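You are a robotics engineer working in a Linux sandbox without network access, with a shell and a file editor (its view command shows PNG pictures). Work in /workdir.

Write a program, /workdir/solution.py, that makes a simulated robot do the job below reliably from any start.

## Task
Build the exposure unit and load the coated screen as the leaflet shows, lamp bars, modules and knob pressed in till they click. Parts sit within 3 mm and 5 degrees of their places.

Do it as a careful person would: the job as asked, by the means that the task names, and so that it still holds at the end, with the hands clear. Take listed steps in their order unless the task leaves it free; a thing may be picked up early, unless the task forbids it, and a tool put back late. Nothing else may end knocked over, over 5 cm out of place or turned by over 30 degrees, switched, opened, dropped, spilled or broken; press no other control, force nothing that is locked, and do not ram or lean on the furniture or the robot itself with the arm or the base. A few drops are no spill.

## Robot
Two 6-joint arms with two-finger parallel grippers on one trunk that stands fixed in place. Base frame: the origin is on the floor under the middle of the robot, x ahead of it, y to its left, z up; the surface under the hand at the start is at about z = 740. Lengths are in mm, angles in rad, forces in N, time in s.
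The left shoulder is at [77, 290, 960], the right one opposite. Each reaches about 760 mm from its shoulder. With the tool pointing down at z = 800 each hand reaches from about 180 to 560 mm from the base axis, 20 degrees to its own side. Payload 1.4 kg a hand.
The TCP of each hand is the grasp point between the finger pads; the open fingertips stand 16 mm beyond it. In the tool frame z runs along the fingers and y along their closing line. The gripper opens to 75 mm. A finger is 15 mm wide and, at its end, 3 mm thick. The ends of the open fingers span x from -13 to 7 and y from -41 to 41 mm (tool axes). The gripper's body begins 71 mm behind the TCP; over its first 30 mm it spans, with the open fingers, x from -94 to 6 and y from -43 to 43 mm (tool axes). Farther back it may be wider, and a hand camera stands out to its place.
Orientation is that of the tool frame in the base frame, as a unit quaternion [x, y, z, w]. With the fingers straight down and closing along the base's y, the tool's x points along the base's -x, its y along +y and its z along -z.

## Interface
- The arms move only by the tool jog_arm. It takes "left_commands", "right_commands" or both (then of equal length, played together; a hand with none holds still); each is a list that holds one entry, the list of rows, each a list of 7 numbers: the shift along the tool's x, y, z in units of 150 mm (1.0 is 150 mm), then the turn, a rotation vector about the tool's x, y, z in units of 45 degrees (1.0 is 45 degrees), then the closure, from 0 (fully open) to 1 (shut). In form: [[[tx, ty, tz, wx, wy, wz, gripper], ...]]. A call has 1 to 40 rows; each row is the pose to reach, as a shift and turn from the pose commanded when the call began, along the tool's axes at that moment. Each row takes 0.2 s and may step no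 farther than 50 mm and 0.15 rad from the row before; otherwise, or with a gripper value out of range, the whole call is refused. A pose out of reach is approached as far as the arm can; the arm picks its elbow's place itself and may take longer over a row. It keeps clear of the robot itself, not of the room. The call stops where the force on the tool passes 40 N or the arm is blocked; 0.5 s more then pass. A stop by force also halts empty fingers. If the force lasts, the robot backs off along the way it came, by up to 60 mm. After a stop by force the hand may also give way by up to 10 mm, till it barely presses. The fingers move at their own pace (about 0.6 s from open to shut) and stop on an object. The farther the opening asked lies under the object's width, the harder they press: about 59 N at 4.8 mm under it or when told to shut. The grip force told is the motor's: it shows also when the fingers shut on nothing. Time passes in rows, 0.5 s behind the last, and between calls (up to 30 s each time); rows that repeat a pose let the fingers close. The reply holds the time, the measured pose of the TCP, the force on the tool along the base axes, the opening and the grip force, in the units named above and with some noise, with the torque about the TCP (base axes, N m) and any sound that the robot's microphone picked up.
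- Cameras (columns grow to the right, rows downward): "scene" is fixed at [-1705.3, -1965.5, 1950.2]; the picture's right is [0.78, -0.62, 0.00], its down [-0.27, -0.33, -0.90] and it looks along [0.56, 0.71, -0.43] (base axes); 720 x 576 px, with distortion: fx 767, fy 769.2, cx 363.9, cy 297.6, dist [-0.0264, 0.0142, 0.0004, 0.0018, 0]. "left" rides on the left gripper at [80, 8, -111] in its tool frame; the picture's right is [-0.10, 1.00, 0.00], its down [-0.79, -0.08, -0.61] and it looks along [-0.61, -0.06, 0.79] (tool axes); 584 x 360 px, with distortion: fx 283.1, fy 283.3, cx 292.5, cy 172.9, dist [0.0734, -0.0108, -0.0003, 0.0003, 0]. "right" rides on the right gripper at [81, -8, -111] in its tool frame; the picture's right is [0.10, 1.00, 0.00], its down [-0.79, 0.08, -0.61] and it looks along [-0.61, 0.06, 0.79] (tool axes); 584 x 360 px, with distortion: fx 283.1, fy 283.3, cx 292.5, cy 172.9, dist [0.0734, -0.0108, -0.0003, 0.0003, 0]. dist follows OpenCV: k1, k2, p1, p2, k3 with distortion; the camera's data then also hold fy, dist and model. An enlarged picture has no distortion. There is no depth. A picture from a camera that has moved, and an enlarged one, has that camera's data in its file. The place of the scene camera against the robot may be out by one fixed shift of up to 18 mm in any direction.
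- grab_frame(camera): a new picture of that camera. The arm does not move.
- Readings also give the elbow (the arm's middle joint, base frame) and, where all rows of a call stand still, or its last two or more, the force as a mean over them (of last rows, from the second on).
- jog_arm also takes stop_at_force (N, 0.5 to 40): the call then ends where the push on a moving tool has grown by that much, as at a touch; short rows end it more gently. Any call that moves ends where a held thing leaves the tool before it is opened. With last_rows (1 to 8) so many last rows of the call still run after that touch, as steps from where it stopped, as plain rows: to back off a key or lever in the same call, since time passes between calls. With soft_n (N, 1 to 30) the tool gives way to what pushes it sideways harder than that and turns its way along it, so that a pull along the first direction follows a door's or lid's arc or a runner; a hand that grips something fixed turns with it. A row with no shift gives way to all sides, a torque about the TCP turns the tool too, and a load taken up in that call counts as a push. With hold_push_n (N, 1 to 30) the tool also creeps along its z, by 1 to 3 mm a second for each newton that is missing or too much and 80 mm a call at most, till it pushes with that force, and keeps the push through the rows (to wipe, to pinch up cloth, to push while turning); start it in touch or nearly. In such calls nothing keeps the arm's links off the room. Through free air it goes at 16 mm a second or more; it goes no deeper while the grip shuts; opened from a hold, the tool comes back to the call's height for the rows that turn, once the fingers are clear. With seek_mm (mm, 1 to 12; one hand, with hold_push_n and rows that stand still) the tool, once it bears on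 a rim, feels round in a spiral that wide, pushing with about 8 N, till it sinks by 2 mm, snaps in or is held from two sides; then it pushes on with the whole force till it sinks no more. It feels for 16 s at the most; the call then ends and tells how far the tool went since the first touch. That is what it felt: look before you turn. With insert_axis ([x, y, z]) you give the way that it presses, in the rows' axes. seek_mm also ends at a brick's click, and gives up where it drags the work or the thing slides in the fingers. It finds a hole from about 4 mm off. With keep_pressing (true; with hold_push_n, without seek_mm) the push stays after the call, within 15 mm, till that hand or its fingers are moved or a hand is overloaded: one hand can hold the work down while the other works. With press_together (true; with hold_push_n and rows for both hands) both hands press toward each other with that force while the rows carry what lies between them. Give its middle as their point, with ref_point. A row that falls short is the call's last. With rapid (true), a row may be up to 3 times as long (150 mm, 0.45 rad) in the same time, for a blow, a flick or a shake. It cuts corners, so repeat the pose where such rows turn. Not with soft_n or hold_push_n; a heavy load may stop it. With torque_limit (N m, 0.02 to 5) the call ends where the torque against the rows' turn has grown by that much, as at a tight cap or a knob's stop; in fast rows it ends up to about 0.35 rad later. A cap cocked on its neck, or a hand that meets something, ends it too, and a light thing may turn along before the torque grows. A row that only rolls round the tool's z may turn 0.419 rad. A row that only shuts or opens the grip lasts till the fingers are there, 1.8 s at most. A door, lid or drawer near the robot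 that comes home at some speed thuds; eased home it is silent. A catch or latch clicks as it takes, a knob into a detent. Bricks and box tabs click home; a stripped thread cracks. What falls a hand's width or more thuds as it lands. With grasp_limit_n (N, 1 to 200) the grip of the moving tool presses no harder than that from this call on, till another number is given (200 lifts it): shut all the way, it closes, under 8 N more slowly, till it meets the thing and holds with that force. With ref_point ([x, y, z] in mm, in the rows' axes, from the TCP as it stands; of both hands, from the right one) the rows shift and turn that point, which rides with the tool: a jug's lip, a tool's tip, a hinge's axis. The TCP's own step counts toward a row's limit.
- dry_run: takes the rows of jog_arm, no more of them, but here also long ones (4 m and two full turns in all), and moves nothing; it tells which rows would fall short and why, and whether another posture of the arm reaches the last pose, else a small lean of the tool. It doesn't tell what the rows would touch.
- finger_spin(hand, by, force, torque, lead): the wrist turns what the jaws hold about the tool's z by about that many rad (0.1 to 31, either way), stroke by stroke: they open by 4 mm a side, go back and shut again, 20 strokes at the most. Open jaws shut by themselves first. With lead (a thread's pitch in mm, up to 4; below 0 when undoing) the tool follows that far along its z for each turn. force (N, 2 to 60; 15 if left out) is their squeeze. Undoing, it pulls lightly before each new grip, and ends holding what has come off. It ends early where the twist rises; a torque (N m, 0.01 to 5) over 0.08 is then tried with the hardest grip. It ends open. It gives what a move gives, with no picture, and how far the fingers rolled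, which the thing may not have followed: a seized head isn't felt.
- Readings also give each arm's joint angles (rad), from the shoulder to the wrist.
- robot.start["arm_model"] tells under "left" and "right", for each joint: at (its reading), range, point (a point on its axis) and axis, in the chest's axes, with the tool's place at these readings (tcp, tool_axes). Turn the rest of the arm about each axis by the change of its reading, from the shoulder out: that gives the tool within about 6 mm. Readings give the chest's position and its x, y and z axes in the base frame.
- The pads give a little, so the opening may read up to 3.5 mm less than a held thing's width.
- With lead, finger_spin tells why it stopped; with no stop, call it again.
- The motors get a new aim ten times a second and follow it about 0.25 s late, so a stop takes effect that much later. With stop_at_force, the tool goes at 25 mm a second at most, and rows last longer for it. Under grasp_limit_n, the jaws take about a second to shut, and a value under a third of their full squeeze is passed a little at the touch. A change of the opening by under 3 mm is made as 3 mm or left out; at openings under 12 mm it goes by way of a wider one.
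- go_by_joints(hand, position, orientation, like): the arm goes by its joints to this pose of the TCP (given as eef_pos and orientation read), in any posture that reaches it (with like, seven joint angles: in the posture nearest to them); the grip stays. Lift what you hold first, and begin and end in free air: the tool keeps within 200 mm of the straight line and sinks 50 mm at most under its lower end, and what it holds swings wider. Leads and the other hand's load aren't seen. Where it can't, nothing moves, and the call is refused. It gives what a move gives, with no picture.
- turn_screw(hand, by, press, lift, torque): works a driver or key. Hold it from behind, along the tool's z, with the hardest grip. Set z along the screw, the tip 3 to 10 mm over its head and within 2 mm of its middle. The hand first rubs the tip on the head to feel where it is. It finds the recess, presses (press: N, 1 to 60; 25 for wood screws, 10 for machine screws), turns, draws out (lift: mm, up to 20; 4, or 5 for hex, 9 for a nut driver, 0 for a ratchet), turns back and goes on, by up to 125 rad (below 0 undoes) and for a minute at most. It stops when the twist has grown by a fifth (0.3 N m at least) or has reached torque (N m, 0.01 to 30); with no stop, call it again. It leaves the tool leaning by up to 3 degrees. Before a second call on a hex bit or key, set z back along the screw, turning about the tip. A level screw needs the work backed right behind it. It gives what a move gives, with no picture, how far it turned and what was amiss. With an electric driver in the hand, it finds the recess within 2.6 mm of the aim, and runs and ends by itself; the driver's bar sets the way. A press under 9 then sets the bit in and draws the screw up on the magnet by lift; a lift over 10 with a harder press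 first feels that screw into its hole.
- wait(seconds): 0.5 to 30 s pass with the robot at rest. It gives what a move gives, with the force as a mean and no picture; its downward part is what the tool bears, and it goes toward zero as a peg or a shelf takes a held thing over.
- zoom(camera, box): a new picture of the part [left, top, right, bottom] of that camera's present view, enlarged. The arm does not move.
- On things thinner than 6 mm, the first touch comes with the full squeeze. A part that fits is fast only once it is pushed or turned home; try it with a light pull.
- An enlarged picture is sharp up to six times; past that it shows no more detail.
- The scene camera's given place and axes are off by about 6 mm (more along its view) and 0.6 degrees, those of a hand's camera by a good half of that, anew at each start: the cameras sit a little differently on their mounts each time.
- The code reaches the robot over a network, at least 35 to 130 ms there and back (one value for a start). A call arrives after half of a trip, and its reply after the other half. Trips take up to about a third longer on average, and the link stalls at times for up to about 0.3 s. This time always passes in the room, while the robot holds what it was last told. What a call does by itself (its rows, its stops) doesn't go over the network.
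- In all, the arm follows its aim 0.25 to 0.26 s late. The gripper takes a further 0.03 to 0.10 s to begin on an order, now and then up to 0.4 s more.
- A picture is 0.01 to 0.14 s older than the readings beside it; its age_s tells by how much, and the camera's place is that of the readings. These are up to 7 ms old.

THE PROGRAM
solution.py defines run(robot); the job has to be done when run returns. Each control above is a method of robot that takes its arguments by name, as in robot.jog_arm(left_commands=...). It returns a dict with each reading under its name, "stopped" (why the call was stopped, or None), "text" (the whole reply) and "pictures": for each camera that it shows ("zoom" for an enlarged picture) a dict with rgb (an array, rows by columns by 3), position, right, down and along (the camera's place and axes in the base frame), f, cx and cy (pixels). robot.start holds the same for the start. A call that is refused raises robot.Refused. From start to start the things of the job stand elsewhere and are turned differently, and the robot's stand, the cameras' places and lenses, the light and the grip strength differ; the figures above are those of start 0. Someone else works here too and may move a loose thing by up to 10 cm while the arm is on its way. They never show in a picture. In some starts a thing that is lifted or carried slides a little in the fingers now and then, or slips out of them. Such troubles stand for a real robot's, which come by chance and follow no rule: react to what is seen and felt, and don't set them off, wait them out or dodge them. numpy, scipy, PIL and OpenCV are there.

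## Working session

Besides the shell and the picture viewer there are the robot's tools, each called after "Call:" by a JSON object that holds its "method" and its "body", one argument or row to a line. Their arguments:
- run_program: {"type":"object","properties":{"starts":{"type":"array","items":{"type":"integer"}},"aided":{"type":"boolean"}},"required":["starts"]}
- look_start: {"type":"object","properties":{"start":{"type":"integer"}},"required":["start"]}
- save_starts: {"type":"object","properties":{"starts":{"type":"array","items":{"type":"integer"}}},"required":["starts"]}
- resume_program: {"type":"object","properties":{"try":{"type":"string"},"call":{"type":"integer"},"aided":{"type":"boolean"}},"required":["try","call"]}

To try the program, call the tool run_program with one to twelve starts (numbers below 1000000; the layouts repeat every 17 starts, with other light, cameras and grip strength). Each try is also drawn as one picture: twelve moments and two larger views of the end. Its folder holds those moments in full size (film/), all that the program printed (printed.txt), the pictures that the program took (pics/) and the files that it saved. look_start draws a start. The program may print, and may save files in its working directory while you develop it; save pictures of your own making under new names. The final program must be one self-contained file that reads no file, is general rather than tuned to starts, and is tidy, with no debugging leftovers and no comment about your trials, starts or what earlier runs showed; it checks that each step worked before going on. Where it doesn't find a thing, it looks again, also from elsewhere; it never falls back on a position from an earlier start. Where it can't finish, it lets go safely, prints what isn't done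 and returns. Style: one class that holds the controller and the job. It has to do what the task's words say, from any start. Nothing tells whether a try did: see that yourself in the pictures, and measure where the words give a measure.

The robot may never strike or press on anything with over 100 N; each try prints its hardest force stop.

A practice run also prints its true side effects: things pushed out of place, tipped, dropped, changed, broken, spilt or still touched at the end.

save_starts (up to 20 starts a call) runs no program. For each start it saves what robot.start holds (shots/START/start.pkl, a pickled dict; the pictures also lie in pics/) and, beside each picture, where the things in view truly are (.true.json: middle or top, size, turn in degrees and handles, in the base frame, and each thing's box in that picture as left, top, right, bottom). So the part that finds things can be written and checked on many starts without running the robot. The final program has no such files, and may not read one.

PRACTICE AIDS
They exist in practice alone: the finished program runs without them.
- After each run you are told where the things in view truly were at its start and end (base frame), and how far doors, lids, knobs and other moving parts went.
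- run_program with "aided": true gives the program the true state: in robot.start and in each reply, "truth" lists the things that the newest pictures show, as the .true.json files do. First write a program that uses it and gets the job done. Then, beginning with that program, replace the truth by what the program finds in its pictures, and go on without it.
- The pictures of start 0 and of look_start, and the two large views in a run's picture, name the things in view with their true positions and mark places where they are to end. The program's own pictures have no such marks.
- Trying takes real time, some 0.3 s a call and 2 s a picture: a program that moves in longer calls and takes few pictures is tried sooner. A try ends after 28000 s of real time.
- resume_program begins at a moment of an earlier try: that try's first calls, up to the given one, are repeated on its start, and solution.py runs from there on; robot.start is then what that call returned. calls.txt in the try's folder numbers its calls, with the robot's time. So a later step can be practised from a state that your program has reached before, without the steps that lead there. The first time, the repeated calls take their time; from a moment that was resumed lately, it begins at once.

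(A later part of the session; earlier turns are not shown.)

```bash
cd /workdir && ls && wc -l src/*.py && cat mk.sh && cat dev.py
```

```text
both.sh
dev.py
ed.py
kev.py
kev2.py
kev3.py
kset.pkl
kset.py
lf.py
lf2.py
lf3.py
lg.sh
lib.py
m.png
m2.png
mk.sh
mont.py
old
ov.sh
pics
raw.py
runs
sh2.sh
shots
show.py
sm.py
solution.py
src
st.py
start0
stats.py
t1.py
t10.py
t11.py
t12.py
t13.py
t130.py
t14.py
t15.py
t16.py
t17.py
t18.py
t19.py
t2.py
t20.py
t21.py
t3.py
t4.py
t4b.py
t5.py
t6.py
t7.py
t8.py
t9.py
tab.py
tip.py
tk.py
tk2.py
tmp
tp.py
wset.pkl
x1.py
x2.py
x3.py
x4.py
   209 src/a_geom.py
   285 src/b_shapes.py
   280 src/c_vision.py
   163 src/d_core.py
   151 src/e_find.py
   213 src/f_move.py
   208 src/g_plan.py
   481 src/h_handle.py
  1990 total
#!/bin/bash
# mk.sh [run_dir call 'job expr']
cd /workdir; cat src/*.py dev.py > solution.py
[ -n "$1" ] && printf "RESUME=('%s',%s)\nJOB=lambda B:(%s)\n" "$1" "$2" "$3" >> solution.py
python3 - <<'P'
import ast,builtins
t=ast.parse(open('/workdir/solution.py').read())
d={n.id for n in ast.walk(t) if isinstance(n,ast.Name) and not isinstance(n.ctx,ast.Load)}|{n.name for n in ast.walk(t) if isinstance(n,(ast.FunctionDef,ast.ClassDef,ast.ExceptHandler))}|{n.arg for n in ast.walk(t) if isinstance(n,ast.arg)}|{(n.asname or n.name).split('.')[0] for n in ast.walk(t) if isinstance(n,ast.alias)}|set(dir(builtins))|{'RESUME'}
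u={n.id for n in ast.walk(t) if isinstance(n,ast.Name)}-d
a={n.attr for n in ast.walk(t) if isinstance(n,ast.Attribute) and getattr(n.value,'id',0)=='self'}-d-{n.attr for n in ast.walk(t) if isinstance(n,ast.Attribute) and isinstance(n.ctx,ast.Store)}
if u|a:print('UNDEFINED',u|a)
P


# ---- dev only
import pickle,time,traceback,sys,os,functools
np.set_printoptions(precision=2,suppress=True,linewidth=170)
KIND={'exposure unit case':'case','lamp bar':'bar','cooling fan':'fan','lamp driver':'driver','timer knob':'knob','switch module':'switch','corner post':'post','framed glass pane':'pane','coated screen':'screen','pressure pad':'pad','ring weight':'weight'}
LOG=open('log.txt','w');DEV=Record(R=None,B=None,depth=0,shots=[],states={})
import builtins
def log(*a): builtins.print(DEV.R.n,' '.join(' '.join(map(str,a)).replace('[ ','[').replace('. ',' ').replace('.0,','').replace('.0]',']').replace(' ]',']').split()),file=LOG,flush=True)
def tilt(T): return np.degrees(np.arccos(np.clip(T[2,2],-1,1)))
def pdesc(T,kind=None): return '%s y%.1f T%.1f'%((apply(T,SHAPES[kind].centre) if kind else T[:3,3]).round(1),heading(T[:3,0]),tilt(T))
def d6(A,B,p=(0,0,0)): return (difference(A,B,p)*[1,1,1,57.3,57.3,57.3]).round(1)
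class Rec:
    def __init__(s,r): s.r=r;s.start=r.start;s.Refused=r.Refused;s.n=0;s.t=0;s.truth=[]
    def __getattr__(s,name):
        def f(**k):
            s.n+=1;r=getattr(s.r,name)(**k);s.t=r.get('time_s',s.t);s.truth=r.get('truth',s.truth)
            if name!='zoom':
                s.last=r;x=[l for l in r['text'].split('\n') if not l.startswith(('left','right','chest','time','stops so far'))]
                if x:log('   >>',x)
            elif 'heard' in r['text']:log('>>zoom',r['text'][-60:])
            return r
        return f
def truth(kind,p):
    t=min([t for t in DEV.R.truth if KIND.get(t['name'])==kind],key=lambda t:norm(p-t['centre']),default=None)
    return '' if t is None else 'true %s y%d T%d'%(t['centre'],t['yaw'],t['tilt'])
def shot(tag,f):
    for m in f.matches: DEV.shots.append((DEV.R.n,tag,m.picture.n,m.pixels.astype(np.float32),m.crisp.astype(np.float16)))
PICS={}
def hook(name,before=None,after=None):
    f=getattr(ExposureUnitBuilder,name)
    def g(s,*a,**k):
        if before:before(s,*a,**k)
        DEV.depth+=1
        try:r=f(s,*a,**k)
        except Setback as e:
            if not getattr(e,'seen',0):log('SETBACK in',name,e);e.seen=1
            raise
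        finally:DEV.depth-=1
        if after:after(s,r,*a,**k)
        return r
    setattr(ExposureUnitBuilder,name,g)
def st(x): T=x['tool'];return '%s@%s tilt%d ask%d m%d'%(HANDS[x['arm']][0],T[:3,3].round().astype(int),180-tilt(T),np.degrees(np.arcsin(abs(T[2,1]))),x['margin'])
def keep(s,*a,**k):
    if not any(arm.held for arm in s.arms.values()): DEV.states[DEV.R.n]=pickle.dumps({k:v for k,v in vars(s).items() if k!='robot'});log('-- state')
def snapped(s,p,*a,**k): p.n=DEV.R.n;PICS[p.n]=(cv2.imencode('.jpg',p.rgb[...,::-1],[1,97])[1],p.arm.name,p.q,p.width,p.focal,p.centre)
def held(s,arm): return (d6(s.place_of(arm.held),DEV.goal) if getattr(DEV,'goal',None) is not None else pdesc(s.place_of(arm.held)),truth(arm.held.kind,s.place_of(arm.held)[:3,3])) if arm.held else (tool_pose(arm,arm.q)[:3,3],)
hook('snap',None,snapped)
hook('fit_one',keep);hook('line_up',None,lambda s,*a:log('lined'));hook('shift_case',lambda s,g:(keep(s),log('move_case',pdesc(s.case.T),'->',pdesc(g))))
hook('inspect',None,lambda s,f,kind,T:(log('inspect',kind,'%.2f'%f.score,pdesc(f.T,kind),truth(kind,f.T[:3,3])),shot('inspect '+kind,f)))
hook('find_case',None,lambda s,r:log('case',pdesc(s.case.T),truth('case',X)))
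hook('choose',None,lambda s,P,*a:log('plan',P.thing.kind,'%.1f'%P.cost,st(P.pick),'->',st(P.put),'' if P.seat is not None else 'STAGE'))
hook('refit',None,lambda s,f,p,t,*a:(setattr(DEV,'rs',f.score),((t is s.case or t.seat is not None) and f.score>.65 and abs(d6(f.T,s.place_of(t))).max()<3) or log('refit',t.kind,'%.2f n%d'%(f.score,f.sought),d6(f.T,s.place_of(t),SHAPES[t.kind].centre)),shot(t.kind,f)))
def rel(kind,p):
    c=[t for t in DEV.R.truth if KIND.get(t['name'])=='case'];ts=[t for t in DEV.R.truth if KIND.get(t['name'])==kind]
    return min([((rz(-c[0]['yaw'])@np.subtract(t['centre'],c[0]['centre']))[:2]-p[:2]).round(1) for t in ts],key=norm) if c and ts else '?'
hook('check_seated',None,lambda s,r,t,seat:log('stack' if s.loading else 'check',*['%s %s true %s'%(o.kind,(o.seat-seat)[:2+(o is t),3].round(1),rel(o.kind,seat[:,3])) for o in s.seated('screen','pad','weight') or [t]],'%.2f'%DEV.rs))
hook('correct',lambda s,arm,m,p:arm.held or log('correct',(m*[1,1,1,57.3,57.3,57.3]).round(1)))
hook('grip',lambda s,*a:setattr(DEV,'goal',None),lambda s,r,arm,t,*a:log('picked',t.kind,'w',arm.width,'sag',d6(tool_pose(arm,arm.q),tool_pose(arm,arm.aim))))
def mg(s,r,arm,ps,grounded=False):
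    p=ps[-1];T=tool_pose(arm,p.q)@r;f=fit(s.views([p],arm.held.kind,T,arm.held),SHAPES[arm.held.kind],T,stiffness(*[.01]*6),(.4,));shot('held',f);d=d6(r,arm.grasp,apply(inv(arm.grasp),PADS))
    if grounded or abs(d).max()>.45 or f.score<.6 or len(ps)>1:log('grasp%d %.2f n%d'%(len(ps),f.score,f.sought),d)
hook('fit_grasp',None,mg)
hook('sight_seat',None,lambda s,g,arm,*a:(setattr(DEV,'goal',g),arm.held and log('see %.2f'%DEV.rs,*held(s,arm))))
hook('bear',None,lambda s,r,arm,F:log('bear %.0f'%F[2],*held(s,arm),'F',np.round(DEV.R.last[arm.name+'_ft_force']).astype(int),*[F[:2].round()]*int(norm(F[:2])>1)))
for n in('insert','set_down','find_again','travel'):hook(n,None if n=='travel' else functools.partial(lambda n,s,*a:log(n),n))
print=lambda *a:log('PRINT',*a) if str(a[0]).startswith('Trying') else (log('PRINT',*a),sys.stdout.write(a[0]+'\n'))
def dev_run(robot,job):
    R=DEV.R=Rec(robot);t=time.process_time();B=DEV.B=ExposureUnitBuilder.__new__(ExposureUnitBuilder)
    try:
        if 'RESUME' in globals():
            run_dir,n=RESUME;vars(B).update(pickle.loads(pickle.load(open(f'/workdir/runs/{run_dir}/dev.pkl','rb'))['states'][n]));B.robot=R;R.n=n;vars(B).setdefault('loading',B.case.kind=='unit');B.case.kind='case';vars(B).setdefault('clicked',False);[vars(a).setdefault('wall',720) for a in B.arms.values()]
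        else:B.__init__(R)
        job(B)
    except Exception: traceback.print_exc(file=sys.stdout);traceback.print_exc(file=LOG)
    log('end; cpu %.0f'%(time.process_time()-t));pickle.dump(dict(shots=DEV.shots,pics=PICS,states=DEV.states),open('dev.pkl','wb'))
def run(robot): dev_run(robot,globals().get('JOB',lambda B:B.run()))
hook('set_opening',None,lambda s,r,arm,o,*a:o or log('shut w',arm.width,'want',getattr(DEV,'want',0),'at',tool_pose(arm,arm.q)[:3,3].round(1),'truth',truth(DEV.kind,tool_pose(arm,arm.q)[:3,3]) if hasattr(DEV,'kind') else ''))
hook('grip',lambda s,arm,t,st:(setattr(DEV,'want',round(float(st['width']),1)),setattr(DEV,'kind',t.kind)))
```

```bash
cd /workdir && cat src/e_find.py
```

```text
    # ------------------------------------------------------------ finding things

    def place_of(self, thing):
        """A thing's pose, whether it lies loose, sits in the case or rides in a hand."""
        for arm in self.arms.values():
            if arm.held is thing:
                return tool_pose(arm, arm.q) @ arm.grasp
        return thing.T if thing.seat is None else self.case.T @ thing.seat

    def views(self, pictures, kind, T, skip=None, frame=np.eye(4)):
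        """The pictures as views for fitting a model at T, each with the known things that may hide it."""
        model, views = SHAPES[kind], []
        others = [(SHAPES[thing.kind], self.place_of(thing)) for thing in [self.case, *self.things] if thing is not skip]
        for picture in pictures:
            eye, hiders = picture.T[:3, 3], []
            ray = apply(T, model.centre) - eye
            for other, where in others:
                middle = apply(where, other.centre) - eye
                aside = norm(middle - ray * np.clip(middle @ ray / (ray @ ray), 0, 1))
                if aside < (norm(model.size) + norm(other.size)) / 2:
                    hiders.append((other, inv(where) @ picture.T))
            views.append((picture, hiders, inv(picture.T) @ frame))
        return views

    def find_fixtures(self, pictures):
        """The two mats and the leaflet, which the hands and the case have to keep clear of."""
        views, y = [(picture, [], inv(picture.T)) for picture in pictures], self.case.T[1, 3]

        def best_of(kind, blurs, guesses):
            fits = [fit(views, SHAPES[kind], T, stiffness(40, 40, .1, .05, .05, 10), blurs) for T in guesses]
            fits.sort(key=lambda found: -found.merit)
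            return [Record(kind=kind, T=found.T, seat=None) for found in fits[:1] if found.score > .4]

        mats, turns = [], pose(rz(np.arange(-15, 16, 3)), -6 * Z)
        for hand in HANDS:
            region = np.array([[360, -115], [590, 115]]) + [0, y + 290 * SIDE[hand]]
            mats += best_of('mat', (8, 4, 2), [T for picture in pictures if picture.arm.name == hand for _, T in
                                               scan(picture, picture.mask, SHAPES['mat'], turns, region, 5)[:1]])
        if not mats:
            raise Setback('the work mats are not in view')
        self.fixtures = list(mats)
        behind = lattice(range(175, 276, 25), range(-180, 181, 30), [0]) + [*self.bench().mean(0), TABLE]
        self.fixtures += best_of('leaflet', (18, 12, 8, 4, 2), shift(behind))
        self.fixtures += [Record(kind='pegs', T=mat.T, seat=None) for mat in mats if mat.T[1, 3] > y]
        self.arms['left'].wall = self.bench()[1, 1] + 210
        for arm in self.arms.values():
            pixels = 1 + np.vstack([picture.image[silhouette(picture, SHAPES['mat'], mat.T) > picture.mask]
                                    for picture in pictures if picture.arm is arm for mat in mats])
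            arm.mat_colour = np.median(pixels / pixels[:, 1:2], axis=0) * np.median(pixels[:, 1])

    def surface(self, *skip):
        """The height map of all that is not in a hand or to be skipped."""
        skip = [*skip, *(arm.held for arm in self.arms.values())]
        return height_map([(SHAPES[thing.kind], self.place_of(thing)) for thing in [self.case, *self.fixtures, *self.things]
                           if not any(thing is other for other in skip)])

    def judge(self, pictures, kind, T, ground, blurs=(6, 4, 2.5, 1.5, .8, .4)):
        """Fits a loose part from a guess; the merit drops unless it has the part's colours and rests on the ground."""
        model = SHAPES[kind]
        found = fit(self.views(pictures, kind, T), model, T, stiffness(10, 10, 3, 8, 8, 15), blurs, slack=1.2)
        placed = apply(found.T, model.edges['point'])
        if not found.matches or headroom(ground.low, placed) < -7 or headroom(ground.high, placed) > 7:
            found.score, found.merit = 0, -1e3
            return found
        pixels = np.vstack([match.picture.image[cv2.erode(silhouette(match.picture, model, found.T), None)
                                                > match.picture.mask][::5] for match in found.matches])
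        found.colour = coloured(pixels, pictures[0].arm.mat_colour, PARTS[kind].colours).sum() / (len(pixels) + 1)
        doubt = max(0, .6 - found.colour) + .015 * (1 - found.T[2, 2]) + .2 * (kind in ('bar', 'switch') and found.T[2, 2] < -.7)
        if kind == 'post':
            # A dark wall of the case passes for a post that is mostly hidden behind it.
            doubt += max(0, .8 - found.share / len(found.matches))
        found.score, found.merit = found.score * (1 - doubt), found.merit - .5 * doubt * found.sought
        return found

    def ground(self):
        """What a loose part may rest on; what seems to lie on the leaflet is printed there."""
        heights = self.surface(*(fixture for fixture in self.fixtures if fixture.kind == 'pegs'))
        heights[height_map([(SHAPES['leaflet'], fixture.T) for fixture in self.fixtures if fixture.kind == 'leaflet']) > TABLE] += 300
        return Record(heights=heights, low=-widened(-heights, 4), high=widened(heights, 4))

    def masked(self, picture, things):
        return picture.mask + sum(silhouette(picture, SHAPES[thing.kind], self.place_of(thing)) for thing in things)

    def search(self, pictures, kind, region):
        """Fits of a kind of part anywhere in a region, the likeliest first and none on top of another."""
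        model, part, ground = SHAPES[kind], PARTS[kind], self.ground()
        cell, points = 3.5 if model.size[1] > 80 else 2, model.edges['point']
        guesses = []
        for picture in pictures:
            mask = self.masked(picture, self.things)
            for score, T in scan(picture, mask, model, rests(kind, cell), region, cell, part.colours)[:2 + 2 * part.count]:
                ray = picture.T[:3, 3] - apply(T, model.centre)
                raised = shift(np.arange(-6, 100, 3)[:, None] * ray / ray[2]) @ T
                guesses.append((score, raised[np.argmax(headroom(ground.heights, apply(raised, points)) > -4)]))
        guesses.sort(key=lambda guess: -guess[0])
        fits = [self.judge(pictures, kind, T, ground) for _, T in guesses[:8 + 8 * part.count]]
        kept = []
        for found in sorted(fits, key=lambda found: -found.merit):
            if found.score > .4 and all(norm(difference(found.T, other.T, model.centre)[:3]) > 22 for other in kept):
                kept.append(found)
        return kept

    def rummage(self, pictures, kind, point):
        """Fits a part that may lean in any way near a point, from random guesses that are bred and sifted."""
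        model, ground, fits = SHAPES[kind], self.ground(), []
        known = [thing for thing in self.things + self.fixtures if thing.kind != 'mat']
        pictures = [Record(**{**vars(picture), 'mask': cv2.dilate(self.masked(picture, known), np.ones((9, 9)))})
                    for picture in pictures]
        turns = Rotation.random(200, self.chance).as_matrix()
        guesses = pose(turns, self.chance.normal(point, 35, (200, 3)) - turns @ model.centre)
        for scatter in np.outer(np.linspace(1, 0, 6), np.repeat([norm(model.size) / 10, .4], 3)):
            fits += [self.judge(pictures, kind, shift(-headroom(ground.heights, apply(T, model.edges['point'])) * Z) @ T,
                                ground, (12, 9, 6, 4, 2, 1)) for T in guesses]
            fits = sorted(fits, key=lambda found: -found.merit)[:5]
            guesses = [nudged(found.T, self.chance.normal(0, scatter), model.centre) for found in fits * 10]
        return fits[0]

    def identify(self, pictures, kind, T):
        """The best fit near a guess, among all the ways that the part may lie there."""
        model, ground = SHAPES[kind], self.ground()
        region = apply(T, model.centre)[:2] + np.array([[-25], [25]])
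        fits = [self.judge(pictures, kind, T, ground), *(found for found in self.search(pictures, kind, region)
                                                         if norm(difference(found.T, T, model.centre)[:2]) < 30)]
        T = max(fits, key=lambda found: found.merit).T
        if norm(model.size) < 75:
            middle = apply(T, model.centre)
            fits += [self.judge(pictures, kind, shift(middle - apply(rest, model.centre)) @ rest, ground)
                     for rest in rests(kind, 9)[::3]]
        for _ in range(2):
            T = max(fits, key=lambda found: found.merit).T
            guesses = [T @ over for over in turnovers(model)]
            guesses += [nudged(T, step, model.centre) for step in self.chance.normal(0, [2] * 3 + [6 / norm(model.size)] * 3, (5, 6))]
            fits += [self.judge(pictures, kind, guess, ground, (2, 1.4, 1, .7, .5, .4)) for guess in guesses]
        return self.laid_flat(pictures, kind, max(fits, key=lambda found: found.merit), ground)

    def laid_flat(self, pictures, kind, found, ground):
        """Takes the small tilt out of a fit that has level ground under it."""
        model, axis = SHAPES[kind], found.T[:3, np.abs(found.T[2, :3]).argmax()]
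        if not PARTS[kind].period and abs(found.T[2, 2]) < .5:
            axis = unit(Z - found.T[2, 2] * found.T[:3, 2])
        middle, tilt = apply(found.T, model.centre), np.cross(axis * np.sign(axis[2]), Z)
        level = ground.heights[map_index(apply(found.T, model.edges['point']))].max()
        if found.matches and norm(tilt) < .3 and ground.low[map_index(middle)] > level - 1:
            T = about(middle, rotation(tilt)) @ found.T
            T[2, 3] += level - apply(T, model.corners)[:, 2].min()
            flat = fit(self.views(pictures, kind, T), model, T, stiffness(5, 5, .7, .1, .1, 10), slack=1)
            if flat.merit > .8 * found.merit:
                found.T = flat.T
        found.T = shift(np.clip(-headroom(ground.low, apply(found.T, model.edges['point'])), 0, 4) * Z) @ found.T
        return found
```

```bash
cd /workdir && cat src/g_plan.py; cat t5.py; cat st.py
```

```text
    # ------------------------------------------------------------ taking stock

    def nearest_arm(self, point):
        return min(self.arms.values(), key=lambda arm: norm(point - arm.links.base))

    def look_round(self, point, radius, count):
        """Pictures of a ball round a point from directions that differ."""
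        arm = self.nearest_arm(point)
        self.call_up(arm)
        posts, pictures, arm.opening = self.lookouts(arm, point), [], 75
        cost = np.abs(posts.distance - 3.2 * radius) / 150 - 2 * np.minimum(posts.ray[:, 2], .85)
        for _ in range(count if len(cost) else 0):
            best = np.argmin(cost + 1.5 * np.abs(posts.q - arm.aim).max(1))
            cost = cost + 8 * np.maximum(0, .6 - norm(posts.ray - posts.ray[best], axis=1))
            self.travel(arm, posts.q[best])
            pictures.append(self.snap(arm, point, radius))
        return pictures

    def inspect(self, kind, T):
        """Measures a part from close by."""
        model = SHAPES[kind]
        return self.identify(self.look_round(apply(T, model.centre), norm(model.size) / 2 + 20, 3), kind, T)

    def missing(self, kind):
        return PARTS[kind].count - sum(thing.kind == kind for thing in self.things)

    def follow_up(self, kind, candidates):
        """Inspects what looks like a missing part, and takes into stock what is one."""
        doubtful = []

        def enter(found):
            centre = apply(found.T, SHAPES[kind].centre)
            if self.missing(kind) and all(norm(centre - apply(self.place_of(thing), SHAPES[thing.kind].centre)) > 12
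                                          for thing in self.things):
                self.things.append(Record(kind=kind, T=found.T, seat=None, unsure=False))

        for candidate in sorted(candidates, key=lambda found: -found.score)[:self.missing(kind) + 4]:
            if not self.missing(kind) or len(doubtful) >= self.missing(kind) and candidate.score < .6:
                break
            found = self.inspect(kind, candidate.T)
            if found.score > .8:
                enter(found)
            elif found.score > .68:
                doubtful.append(found)
        for found in sorted(doubtful, key=lambda found: -found.score):
            enter(found)

    def bench(self):
        """Low and high corner of the area that the mats and the case span."""
        mats = np.array([fixture.T[:2, 3] for fixture in self.fixtures if fixture.kind == 'mat'])
        middle = np.r_[mats[:, 0].mean(), mats[:, 1].mean() if len(mats) == 2 else self.case.T[1, 3]]
        return middle + np.array([[-175, -415], [175, 415]])

    def take_stock(self, kinds, pictures=()):
        """Finds the missing parts of these kinds: in the given pictures, then in new ones from nearer and nearer."""
        region = self.bench() + [[-70, -70], [110, 70]]
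        for spacing in (None, 260, 170):
            if spacing and any(map(self.missing, kinds)):
                xs, ys = (np.linspace(low + 90, high - 90, 1 + round((high - low - 180) / spacing)) for low, high in region.T)
                pictures = [picture for point in lattice(xs, ys, [TABLE]) for picture in self.look_round(point, spacing / 2, 1)]
            for kind in filter(self.missing, kinds):
                self.follow_up(kind, self.search(pictures, kind, region))

    def find_again(self, thing):
        """Looks for a part where it was last, then round there, then all over the bench."""
        T, model = self.place_of(thing), SHAPES[thing.kind]
        self.things = [other for other in self.things if other is not thing]
        T = shift(-max(0, headroom(self.ground().heights, apply(T, model.edges['point']))) * Z) @ T
        found = self.inspect(thing.kind, T)
        if found.score > (.65 if norm(difference(found.T, T, model.centre)[:3]) < 10 else .72):
            self.things.append(Record(kind=thing.kind, T=found.T, seat=None, unsure=False))
            return
        point = np.r_[T[:2, 3], TABLE + 15]
        pictures = self.look_round(point, 130, 3)
        self.follow_up(thing.kind, self.search(pictures, thing.kind, point[:2] + np.array([[-150], [150]])))
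        if self.missing(thing.kind):
            self.follow_up(thing.kind, [self.rummage(pictures, thing.kind, point) for _ in range(3)])
        self.take_stock([thing.kind])

    def find_case(self):
        """Measures the case anew; a new place has to show in two pictures."""
        point, places = apply(self.case.T, SHAPES['case'].centre), [self.case.T]
        for count, doubt in ((1, 8), (3, 48)):
            for picture in self.look_round(point, 100 + 30 * count, count):
                T = self.sight_case(picture, self.case.T, doubt)
                if T is not None and any(norm((T - other)[:2, 3]) < 9 for other in places):
                    self.case.T = levelled(T, TABLE)
                    return
                places += [T] * (T is not None)
        raise Setback('the case is not in view')

    # ------------------------------------------------------------ planning

    def stances(self, kind, lie, spots, leans, obstacles):
        """Every way for a hand to hold a part that lies so, moved to each of the spots, with its cost."""
        model, ways, rows, spare = SHAPES[kind], grasps(kind), [], len(spots) > 1
        for R, margin, penalty in leans:
            T = lie @ ways.T @ about(PADS, R)
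            askance = np.abs((lie @ ways.T)[:, 2, 1])
            # A finger that stands high on the part may miss it, the more so if the part leans and can drop.
            rise = np.abs(ways.T[:, 2, :3] @ (R[:, 1] - Y)) * ways.width / 2 + 5 * (.9 < lie[2, 2] < .995)
            flaw = ways.flaw + 2 * np.clip(apply(ways.T, PADS)[:, 2] + rise - model.size[2] - .5, 0, rise)
            chosen = np.flatnonzero((T[:, 2, 2] < -.45) & ((askance < askance.min() + .02) | (PARTS[kind].period > 0)
                                                           | (len(spots) == 1) & (askance < .5)))
            T = T[chosen]
            if leans is TIPPED:
                T[:, 2, 3] -= apply(T @ inv(ways.T[chosen]), model.corners)[..., 2].min(1)
            if len(spots) > 1:
                above = np.hstack([fingers_at(T, ways.width[chosen]), apply(T, BULK)])[..., 2].min(1) > 0
                T, chosen = T[above], chosen[above]
            for number, arm in enumerate(self.arms.values()):
                for first in range(0, len(spots), 20):
                    poses = spots[first:first + 20, None] @ T
                    leeway = np.min([self.leeway(arm, readings_for(arm, shift(-up * way_in(poses)) @ poses)) for up in (0, 45)], axis=0)
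                    spot, way = np.nonzero(leeway > .04 + .04 * spare)
                    poses, leeway, way = poses[spot, way], leeway[spot, way], chosen[way]
                    fingers = np.hstack([fingers_at(poses, ways.width[way] + extra) for extra in (0, margin)])
                    room, bulk = headroom(obstacles.near, fingers), self.clearance(arm, poses, obstacles.far)
                    row = np.zeros(len(way), STANCE)
                    row['sight'] = sight = unit(apply(poses, arm.eye[:3, 3]) - apply(poses, PADS))[:, 2]
                    row['arm'], row['spot'], row['family'] = number, first + spot, 2 * ways.family[way] + number
                    row['tool'], row['grasp'], row['width'], row['margin'] = poses, inv(ways.T[way]), ways.width[way], margin
                    row['cost'] = (penalty + flaw[way] + 5 * (1 + poses[:, 2, 2]) + 2 * (1 - sight) + 3 * askance[way] ** 2
                                   + 6 * np.maximum(0, .3 - leeway) + np.maximum(0, 1 - bulk / 20)
                                   + np.clip(1 - headroom(obstacles.wide, fingers), 0, 1.5) + .4 * np.maximum(0, 3 - room))
                    rows.append(row[(room > .3) & (bulk > 5 * spare)])
        return np.concatenate([np.zeros(0, STANCE), *rows])

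    def free_spots(self, kind, lie, heights):
        """Moves that take a part lying at the origin to level, free places."""
        high, low, (near, far) = widened(heights, 14), -widened(-heights, 14), self.bench()
        period = PARTS[kind].period if lie[2, 2] > .9 else 360
        points = lattice(np.arange(near[0] + 15, far[0] - 100, 12), np.arange(near[1] + 20, far[1] - 20, 12), [0])
        points[:, 2] = heights[map_index(points)]
        points = points[(points[:, 2] < TABLE + MAT + 1) & (high - low < 1)[map_index(points)]]
        spots = np.concatenate([np.zeros((0, 4, 4)), *pose(rz(np.arange(0, period or 1, 15)), points[:, None])])
        footprint = apply(spots @ lie, SHAPES[kind].edges['point'][::7])
        under = map_index(footprint)
        spots = spots[(high[under].max(1) - low[under].min(1) < 1) & (footprint[..., 0].min(1) > near[0] - 10)]
        return self.chance.permutation(spots)[:300 if period else 60]

    def plan(self, thing, seats, keep_free, detours):
        """The next pick and put on the cheapest way to one of the seats or, without seats, to a free place.

        With detours, a part that no one grasp serves at both ends is set down in between and taken anew."""
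        kind, here, size = thing.kind, np.eye(4)[None], 2 * grasps(thing.kind).family.max() + 2
        obstacles, small = self.obstacles(thing), SHAPES[kind].size[1] < 45
        around = Record(near=obstacles.near, wide=obstacles.wide, far=self.obstacles().far)
        leans = STRAIGHT + ASKEW * int(norm(SHAPES[kind].size) < 66) + NARROW * (self.setbacks > 4)
        picks = self.stances(kind, thing.T, here, leans, around)
        picks['cost'] += 2 * self.setbacks * self.chance.random(len(picks))
        puts, ends = np.zeros(0, STANCE), []
        for seat in seats:
            puts = np.r_[puts, self.stances(kind, self.case.T @ seat, here, [(np.eye(3), 8, 0)], obstacles)]
            ends += [seat] * (len(puts) - len(ends))
        puts['cost'] = (2 * puts['cost'] + (10 if small else 35) * np.maximum(0, .68 - puts['sight'])
                        + 40 * np.maximum(0, .74 + puts['tool'][:, 2, 2]))
        if PARTS[kind].clicks:
            # It is pressed in only by a grip over its middle.
            puts['cost'][norm(apply(inv(puts['grasp']), PADS)[:, :2], axis=1) > 1] = np.inf
        if kind in ('pad', 'weight'):
            # Only from over a corner does the camera see sides of the pane that run both ways.
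            puts['cost'] += 8 * np.maximum(0, np.abs(np.cos(2 * DEG * heading((inv(self.case.T) @ puts['tool'])[:, :3, 1]))) - .55)

        def totals(stances):
            return stances['cost'] + least(puts['cost'], puts['family'], size)[stances['family']]

        if detours:
            heights = np.maximum(obstacles.heights, height_map(keep_free))
            for R in [np.eye(3), rx(90)][:1 + (small and thing.T[2, 2] < .7)]:
                lie = resting(SHAPES[kind], R)
                spots = self.free_spots(kind, lie, heights)
                level = self.stances(kind, lie, spots, STRAIGHT[:1], obstacles)
                onward = least(totals(level) if seats else level['cost'], level['spot'], len(spots))
                if kind == 'bar' and thing.T[2, 2] < .7:
                    level = np.concatenate([level, *(self.stances(kind, shift(1.5 * Z) @ resting(SHAPES[kind], rx(tip) @ R),
                                                                  spots, NARROW, obstacles) for tip in (-34, 34))])
                elif small and kind != 'post' and thing.T[2, 2] < .7:
                    level = np.r_[level, self.stances(kind, lie, spots, TIPPED, obstacles)]
                level['cost'] += onward[level['spot']] + 3.5
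                puts = np.r_[puts, level]
        if not np.isfinite(totals(picks)).any():
            return Record(thing=thing, cost=np.inf)
        pick = picks[totals(picks).argmin()]
        best = np.where(puts['family'] == pick['family'], puts['cost'], np.inf).argmin()
        pick['grasp'] = puts[best]['grasp']
        return Record(thing=thing, cost=totals(picks).min(), arm=self.arms[HANDS[pick['arm']]], pick=pick, put=puts[best],
                      seat=ends[best] if best < len(ends) else None)

    def choose(self, things, seats, keep_free):
        """The plan for the handiest of some parts or, if none of them can be taken, for clearing away what crowds them."""
        plans = sorted((self.plan(thing, seats, keep_free, False) for thing in things), key=lambda plan: plan.cost)
        for plan in plans:
            if plan.cost > 7:
                plan = self.plan(plan.thing, seats, keep_free, True)
            if np.isfinite(plan.cost):
                return plan
        for thing in things:
            model = SHAPES[thing.kind]
            outline = apply(thing.T, model.edges['point'])[:, None, :2]
            room = [(model, shift(aside) @ thing.T) for aside in lattice(*[np.arange(-45, 46, 15)] * 2, [0])]
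            gaps = [(norm(outline - apply(other.T, SHAPES[other.kind].edges['point'])[:, :2], axis=2).min(), other)
                    for other in self.things if other.seat is None and other is not thing]
            for gap, other in sorted(gaps, key=lambda entry: entry[0]):
                if gap < 40 and np.isfinite((plan := self.plan(other, (), [*keep_free, *room], True)).cost):
                    return plan
        raise Setback(f'there is no way to take the {things[0].kind}')

from st import *
import time
run='045_start220'
B=state(run,560);model=SHAPES['driver'];g=B.ground()
T=pose(rz(44),(567.6,-342.6,751.7))
for n in(75,119,195,562,564):
    p=pic(B,run,n);f=fit(B.views([p],'driver',T),model,T,stiffness(10,10,3,8,8,15),(6,4,2.5,1.5,.8,.4),slack=1.2)
    pl_=apply(f.T,model.edges['point']);print(n,len(f.matches),'%.2f'%f.score,pd(f.T,'driver'),headroom(g.low,pl_).round(1),headroom(g.high,pl_).round(1),p.T[:3,3].round())
B=state(run,0);B.things=[t for t in B.things if t.kind!='driver'];g=B.ground();print('leaflet',[pd(f.T) for f in B.fixtures if f.kind=='leaflet'])
region=B.bench()+[[-70,-70],[110,70]]
for lo,hi in((0,30),(152,210)):
    ps=[pic(B,run,n) for n in sorted(data(run)['pics']) if lo<n<hi];gs=[]
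    for p in ps:
        for sc,X_ in scan(p,B.masked(p,B.things),model,rests('driver',2),region,2,PARTS['driver'].colours)[:4]:
            ray=p.T[:3,3]-apply(X_,model.centre);r=shift(np.arange(-6,100,3)[:,None]*ray/ray[2])@X_
            ok=headroom(g.heights,apply(r,model.edges['point']))>-4;gs.append((round(float(sc),2),int(ok.any()),*apply(r[ok.argmax()],model.centre).round().astype(int).tolist()))
    print(len(ps),sorted(gs)[::-1][:26])
    t=time.time();print([('%.2f'%f.score,pd(f.T,'driver')) for f in B.search(ps,'driver',region)],time.time()-t)
    f=B.judge(ps,'driver',T,g);print('true',f.score,pd(f.T,'driver'))
"""load a dev state offline: B=state(run,call)"""
import glob,pickle,sys,types,numpy as np
G=globals();exec(compile(''.join(open(f).read() for f in sorted(glob.glob('/workdir/src/*.py'))),'all','exec'),G)
np.set_printoptions(precision=2,suppress=True,linewidth=170)
_D={}
def data(run):
    if run not in _D:_D.clear();_D[run]=pickle.load(open(f'/workdir/runs/{run}/dev.pkl','rb'))
    return _D[run]
def up(B):
    vars(B).setdefault('loading',B.case.kind=='unit');B.case.kind='case';vars(B).setdefault('clicked',False)
def state(run,n):
    S=data(run)['states'];k=max([k for k in S if k<=n] or [min(S)]);B=ExposureUnitBuilder.__new__(ExposureUnitBuilder);vars(B).update(pickle.loads(S[k]));B.n=k;up(B);[vars(a).setdefault('wall',720) for a in B.arms.values()];return B
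def pic(B,run,n):
    j,h,q,w,f,c=data(run)['pics'][n];arm=B.arms[h];arm.q,arm.width=q,w
    p=B.develop(arm,dict(rgb=cv2.imdecode(j,1)[...,::-1],f=f,cx=c[0]+.5,cy=c[1]+.5));p.n=n;return p
def tilt(T): return np.degrees(np.arccos(np.clip(T[2,2],-1,1)))
def pd(T,kind=None): return '%s y%.0f T%.0f'%((apply(T,SHAPES[kind].centre) if kind else T[:3,3]).round().astype(int),heading(T[:3,0]),tilt(T))
def sd(x): T=x['tool'];return '%s@%s t%d ask%d m%d'%(HANDS[x['arm']][0],T[:3,3].round().astype(int),180-tilt(T),np.degrees(np.arcsin(abs(T[2,1]))),x['margin'])
def pl(P): return 'none' if not np.isfinite(P.cost) else '%s %.1f %s -> %s %s'%(P.thing.kind,P.cost,sd(P.pick),sd(P.put),'' if P.seat is not None else 'STAGE')
def top(B,name='m.png'):
    h=B.surface();im=cv2.applyColorMap(np.clip((h-738)*3,0,255).astype(np.uint8),cv2.COLORMAP_TURBO)[40:340,130:770][::-1,::-1];return im
```

```bash
cd /workdir && cat src/c_vision.py
```

```text
# ---------------------------------------------------------------- matching models to pictures

def project(picture, points):
    """Pixels of points given in the camera's frame."""
    return picture.centre + picture.focal * points[..., :2] / np.maximum(points[..., 2:], 5)


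def sample(image, pixels):
    return cv2.remap(image, pixels.astype(np.float32), None, cv2.INTER_LINEAR, borderMode=cv2.BORDER_REPLICATE)


def cover(mask, picture, corners, margin=0):
    """Marks what a convex body hides; corners are in the camera's frame."""
    corners = corners[corners[:, 2] > 10]
    if len(corners) > 2:
        polygon = cv2.convexHull(project(picture, corners).round().astype(np.int32))
        cv2.fillConvexPoly(mask, polygon, 1)
        cv2.polylines(mask, [polygon], True, 1, 1 + int(2 * margin * picture.focal / corners[:, 2].mean()))


def blocked(mask, pixels):
    column, row = np.moveaxis(np.clip(pixels, 0, np.subtract(mask.shape[::-1], 1)).astype(int), -1, 0)
    return mask[row, column] > 0


def edge_candidates(picture, hiders, model, T, reach):
    """Steps in colour within reach pixels across the outline of a model at T in the camera's frame."""
    points, normals, index = outline(model, inv(T)[:3, 3])
    seen = apply(T, points)
    pixels = project(picture, seen)
    free = (seen[:, 2] > 30) & ~blocked(picture.mask, pixels)
    for other, from_camera in hiders:
        passed, leave = crossings(other, apply(from_camera, seen[free]), from_camera[:3, 3])
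        free[free] = ~(passed & (leave > .01)).any(1)
    if free.sum() < 4:
        return None
    points, normals, index, pixels = points[free], normals[free], index[free], pixels[free]
    edges = model.edges[index]
    along = unit(project(picture, apply(T, points + .1 * edges['along'])) - pixels)
    across = along[:, ::-1] * [1, -1]
    across *= np.sign(((project(picture, apply(T, points + .1 * normals)) - pixels) * across).sum(1))[:, None]
    steps = np.arange(-reach - 3.0, reach + 4)
    comb = pixels[:, None] + steps[:, None] * across[:, None]
    colour = sum(sample(picture.image, comb + k * along[:, None]) for k in (-1.5, 0, 1.5)) / 3
    slope = norm(colour[:, 3:-1] - colour[:, 1:-3], axis=2)
    before, peak, after = slope[:, :-2], slope[:, 1:-1], slope[:, 2:]
    ratio = np.log((colour[:, 1:-5] + 12) / (colour[:, 5:-1] + 12))
    weights = WEIGHTS[edges['material']][:, None]
    contrast = np.where(weights.any(2), (ratio * weights).sum(2), norm(ratio, axis=2) / 2)
    return Record(points=points, pixels=pixels, across=across, index=index, weight=edges['weight'], share=free.mean(),
                  offset=steps[3:-3] + np.clip((before - after) / (2 * (before - 2 * peak + after) - 1e-6), -.5, .5),
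                  strength=np.clip(contrast * 12 - .2, 0, 1) * (peak > before) * (peak >= after) * peak / (peak + 5))


def pull_of(match, T, centre):
    """Normal equations of one view, for the model's six freedoms and the camera's two sideways ones."""
    points = apply(T, match.points)
    seen = apply(match.A, points) + match.slip
    miss = match.offset - ((project(match.picture, seen) - match.pixels) * match.across).sum(1)[:, None]
    chance = match.strength * np.exp(-.5 * (miss / match.width) ** 2)
    total = chance.sum(1)
    match.miss, match.found, match.crisp = (chance * miss).sum(1) / (total + 1e-9), total / (total + .15), chance.max(1)
    pull = np.c_[match.across, -(match.across * seen[:, :2]).sum(1) / seen[:, 2]] * match.picture.focal / seen[:, 2:]
    match.pull = pull @ match.A[:3, :3]
    J = np.c_[match.pull, np.cross(points - apply(T, centre), match.pull), pull[:, :2]]
    weighted = J.T * (match.found * match.weight / match.variance)
    return weighted @ J, weighted @ match.miss


def fit(views, model, T, prior, blurs=(3, 2, 1.2, .7, .4), expected=None, slack=.01):
    """Pulls a model onto the edges in views: (picture, things that may hide it, T's frame in the camera's).

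    prior is the information that holds T to expected, blurs are the shrinking capture ranges in mm, and slack
    is how far each camera may be from its given place."""
    expected = T if expected is None else expected
    result = Record(T=T, information=np.zeros((6, 6)), score=0.0, share=0.0, sought=0.0, merit=-1.0, matches=[])
    slips = np.zeros((len(views), 3))
    for blur in blurs:
        matches = []
        for (picture, hiders, A), slip in zip(views, slips):
            scale = picture.focal / max(apply(A @ T, model.centre)[2], 100)
            width = max(blur * scale, 1.1)
            match = edge_candidates(picture, hiders, model, shift(slip) @ A @ T, int(2.5 * width) + 1)
            if match:
                match.picture, match.A, match.slip, match.width = picture, A, slip, width
                match.variance = (.2 + (.2 * scale) ** 2 + (width / 4) ** 2) * (1 + match.weight.sum() / 50)
                matches.append(match)
        if not matches:
            return result
        for _ in range(3):
            H, g = np.eye(6 + 2 * len(matches)) / slack ** 2, np.zeros(6 + 2 * len(matches))
            H[:6, :6], g[:6] = prior, prior @ difference(expected, T, model.centre)
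            g[6:] = -np.concatenate([match.slip[:2] for match in matches]) / slack ** 2
            for k, match in enumerate(matches):
                rows, (own_H, own_g) = np.r_[:6, 6 + 2 * k, 7 + 2 * k], pull_of(match, T, model.centre)
                H[np.ix_(rows, rows)] += own_H
                g[rows] += own_g
            step = np.linalg.solve(H, g)
            T = nudged(T, step[:6], model.centre)
            for match, change in zip(matches, step[6:].reshape(-1, 2)):
                match.slip[:2] += change
        sought = sum(match.weight.sum() for match in matches)
        result = Record(T=T, information=np.linalg.inv(np.linalg.inv(H)[:6, :6]), matches=matches,
                        score=sum(match.weight @ np.clip(match.crisp / .25, 0, 1) for match in matches) / sought,
                        merit=sum(match.weight @ match.crisp for match in matches) - .25 * sought, sought=sought,
                        share=sum(match.share for match in matches))
    return result


def coloured(image, reference, colours):
    """Where an image has one of these colours."""
    red, green, blue = np.moveaxis(np.log(image / reference + .06), -1, 0)
    values = np.stack([(red + green + blue) / 3, red - green, blue - green], axis=-1)[..., None, :]
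    low, high = np.moveaxis(colours, -1, 0)
    return ((values > low) & (values < high)).all(-1).any(-1)


def silhouette(picture, model, T):
    mask = np.zeros_like(picture.mask)
    for body in model.bodies:
        cover(mask, picture, apply(inv(picture.T) @ T, body.corners))
    return mask


def top_view(picture, mask, corner, size, cell, height):
    """The picture as seen from above on a level plane (first index x), and where it is blind."""
    grid = corner + cell * np.moveaxis(np.indices(size), 0, -1)
    seen = apply(inv(picture.T), np.dstack([grid, np.full(size, height)]))
    pixels = project(picture, seen)
    return sample(picture.image, pixels), blocked(mask, pixels) | (seen[..., 2] < 30)


def edge_maps(image, blind, wanted):
    """How well each cell, give or take one, suits an edge of each material facing each of 16 ways."""
    logs = np.log(cv2.GaussianBlur(image, (0, 0), .6) + 12)
    slope = np.stack([cv2.Sobel(logs, -1, *order) for order in ((0, 1), (1, 0))]) / -4
    strongest = np.take_along_axis(slope, norm(slope, axis=0).argmax(-1)[None, ..., None], -1)[..., 0]
    ways = (rz(np.arange(16) * 22.5) @ X)[:, :2].astype(np.float32)
    maps = []
    for weights in WEIGHTS:
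        step = slope @ weights if weights.any() else strongest
        facing = np.tensordot(ways, step, 1)
        facing = facing if weights.any() else np.abs(facing)
        value = (np.clip(facing / .15 - .15, 0, 1) * (facing > .92 * norm(step, axis=0)) * wanted).astype(np.uint8)
        maps += [np.where(blind, np.uint8(35), cv2.dilate(layer, None)) for layer in value]
    return np.array(maps)


def scan(picture, mask, model, rests, region, cell, colours=None):
    """Tries a model in each resting pose all over a region (low and high corner); best (score, pose) per tile."""
    height, tile = TABLE + 18, int(np.clip(2000 / model.size[2], 28 * cell, 120) / cell)
    border = int((norm(model.size) / 2 + 90) / cell)
    tiles = np.ceil((region[1] - region[0]) / (tile * cell)).astype(int)
    corner = region[0] - border * cell
    image, blind = top_view(picture, mask, corner, tuple(tiles * tile + 2 * border), cell, height)
    wanted = np.full(blind.shape, 100, np.uint8)
    if colours:
        wanted *= coloured(image, picture.arm.mat_colour, colours) & ~blind
        wanted = cv2.dilate(cv2.erode(wanted, np.ones((2, 2))), np.ones((7, 7)))
    windows = sliding_window_view(edge_maps(image, blind, wanted), (tile, tile), axis=(1, 2))
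    eye, results = picture.T[:3, 3], []
    for first in border + tile * np.array(list(np.ndindex(*tiles))):
        middle = np.r_[corner + cell * (first + tile / 2), TABLE + 6]
        square = np.s_[first[0]:first[0] + tile, first[1]:first[1] + tile]
        if blind[square].mean() > .9 or unit(eye - middle)[2] < .45 or (cell < 3 and not wanted[square].any()):
            continue
        best = (0, None)
        for T in shift(middle) @ rests:
            points, normals, index = outline(model, apply(inv(T), eye))
            some = slice(None, None, 1 + len(index) // 90)
            rays = apply(T, points[some]) - eye
            spots = (eye + rays * (height - eye[2]) / rays[:, 2:] - middle)[:, :2] / cell
            spots = first + np.clip(spots, -border, border).round().astype(int)
            way = (heading(normals[some] @ T[:3, :3].T) / 22.5).round().astype(int) % 16
            total = windows[model.edges['material'][index[some]] * 16 + way, *spots.T].sum(0, dtype=np.uint16)
            _, score, _, (j, i) = cv2.minMaxLoc(cv2.GaussianBlur(total, (3, 3), .5) / (100 * len(way)))
            if score > best[0]:
                best = score, shift(cell * np.array([i - tile / 2, j - tile / 2, 0])) @ T
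        results.append(best)
    return sorted((result for result in results if result[0] > .4), key=lambda result: -result[0])


# ---------------------------------------------------------------- height maps

MAP_CORNER, MAP_SIZE, MAP_CELL = np.array([100, -800]), (420, 900), 2.0


def map_index(points):
    index = np.clip((points[..., :2] - MAP_CORNER) / MAP_CELL + .5, 0, np.subtract(MAP_SIZE, 1)).astype(int)
    return index[..., 0], index[..., 1]


def height_map(placed):
    """The top surface of the table with these (model, pose) on it."""
    heights = np.full(MAP_SIZE, TABLE, np.float32)
    for model, T in placed:
        for body in model.bodies:
            area = tuple(slice(index.min(), index.max() + 1) for index in map_index(apply(T, body.corners)))
            planes = body.planes @ inv(T)
            slope = np.where(np.abs(planes[:, 2]) < 1e-4, 1e-4, planes[:, 2])
            level = -((MAP_CORNER + MAP_CELL * np.moveaxis(np.mgrid[area], 0, -1)) @ planes[:, :2].T + planes[:, 3]) / slope
            top, bottom = level[..., slope > 0].min(-1), level[..., slope < 0].max(-1)
            heights[area] = np.maximum(heights[area], np.where(top >= bottom, top, 0))
    return heights


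def widened(heights, radius):
    return cv2.dilate(heights, cv2.getStructuringElement(cv2.MORPH_ELLIPSE, (1 + 2 * round(radius / MAP_CELL),) * 2))


def headroom(heights, points):
    """How far the nearest of these rows of points is above the surface."""
    return (points[..., 2] - heights[map_index(points)]).min(-1)


def lattice(xs, ys, zs):
    return np.stack(np.meshgrid(xs, ys, zs), axis=-1).reshape(-1, 3).astype(float)


def hand_points():
    """Points on the shut fingers, and on the gripper's body, wrist and camera."""
    lines = [([-6, .1, 15], [6, .1, 15.5], 4), ([-6, 2.5, 14], [7, 2.5, 14], 4), ([-6, .1, 15], [-50, .1, -43], 10),
             ([8, .1, 14], [9, .1, -45], 8), ([8, 2, 14], [8, 7, -13], 5), ([8, 7, -13], [9, 24, -55], 7),
             ([-6, 2.5, 14], [-16, 7, -13], 5), ([-16, 7, -13], [-37, 24, -55], 7), ([-70, 24, -65], [5, 24, -65], 6)]
    finger = np.vstack([np.linspace(*entry) for entry in lines])
    bulk = [lattice(np.linspace(-94, 6, 6), np.linspace(-45, 45, 5), [-71]), lattice([-94], [-45, 0, 45], [-100]),
            lattice([66, 96], [-22, 0, 22], [-98, -125]), lattice([-129, -85, -44, 0, 41], [-32, 32], [-138, -195])]
    return np.vstack([finger, finger * [1, -1, 1]]), np.vstack(bulk)


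FINGERS, BULK = hand_points()


def fingers_at(T, opening):
    """Points on the fingers for tool poses and their openings."""
    spread = np.asarray(opening)[..., None, None] / 2 * np.sign(FINGERS[:, 1:2])
    return apply(T, FINGERS) + spread * T[..., None, :3, 1]


# ---------------------------------------------------------------- grasps

PADS = 9 * Z
STRAIGHT = [(np.eye(3), 16, 0), (np.eye(3), 8, 1.5)]
# How the hand may stand against a grasp: its turn, how much wider than the part it opens, and the cost.
# A small part turns square as the fingers shut on it, and one let go on an edge drops onto its face.
ASKEW = [(rx(a) @ rz(b), 18, 2 + (abs(a) + abs(b)) / 8) for a in (-16, 0, 16) for b in (-18, 0, 18) if a or b]
TIPPED = [(ry(a), 8, abs(a) / 8) for a in (-24, -12, 12, 24)]
NARROW = [(np.eye(3), 3, 4)]
STANCE = np.dtype([('arm', int), ('spot', int), ('family', int), ('tool', float, (4, 4)), ('grasp', float, (4, 4)),
                   ('width', float), ('margin', float), ('sight', float), ('cost', float)])


def grasps(kind):
    """Tool poses in a part's frame; those that differ only by the part's symmetry share a family."""
    part, rows = PARTS[kind], []
    for axis, width, point in part.grips:
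        turns = {'x': [rz(90)], 'y': [rz(0)], 'z': [rx(90)], 'any': rz(np.arange(0, 180, 15))}[axis]
        flaw = .04 * norm(point - SHAPES[kind].centre)
        for R in (R @ rz(flip) @ DOWN for R in turns for flip in (0, 180)[:1 + any(point[:2])]):
            # The screen is held near a corner, so that the camera sees past it.
            middle = point + R @ X * (np.abs(R @ X) @ SHAPES[kind].size / 2 - 42) * (kind == 'screen')
            rows += [(pose(R @ ry(lean), middle) @ shift(-PADS - back * Z), width, flaw + back / 3)
                     for lean in np.arange(-180, 180, 7.5) for back in (0, 2.5)[:1 + int(kind == 'post')]]
    T, width, flaw = map(np.array, zip(*rows))
    twins = pose(rz(np.arange(0, 360, part.period or 7.5)))
    family = np.tile(np.arange(len(rows)), len(twins))
    return Record(T=np.concatenate(twins[:, None] @ T), family=family, width=width[family],
                  flaw=(flaw - flaw.min())[family])


def least(values, index, size):
    """The least value under each index."""
    result = np.full(size, np.inf)
    np.minimum.at(result, index, values)
    return result


def way_in(T):
    """The direction nearest to straight down in which open fingers slide past what is between them."""
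    return unit(T[..., 2, 1:2] * T[..., :3, 1] - Z)
```

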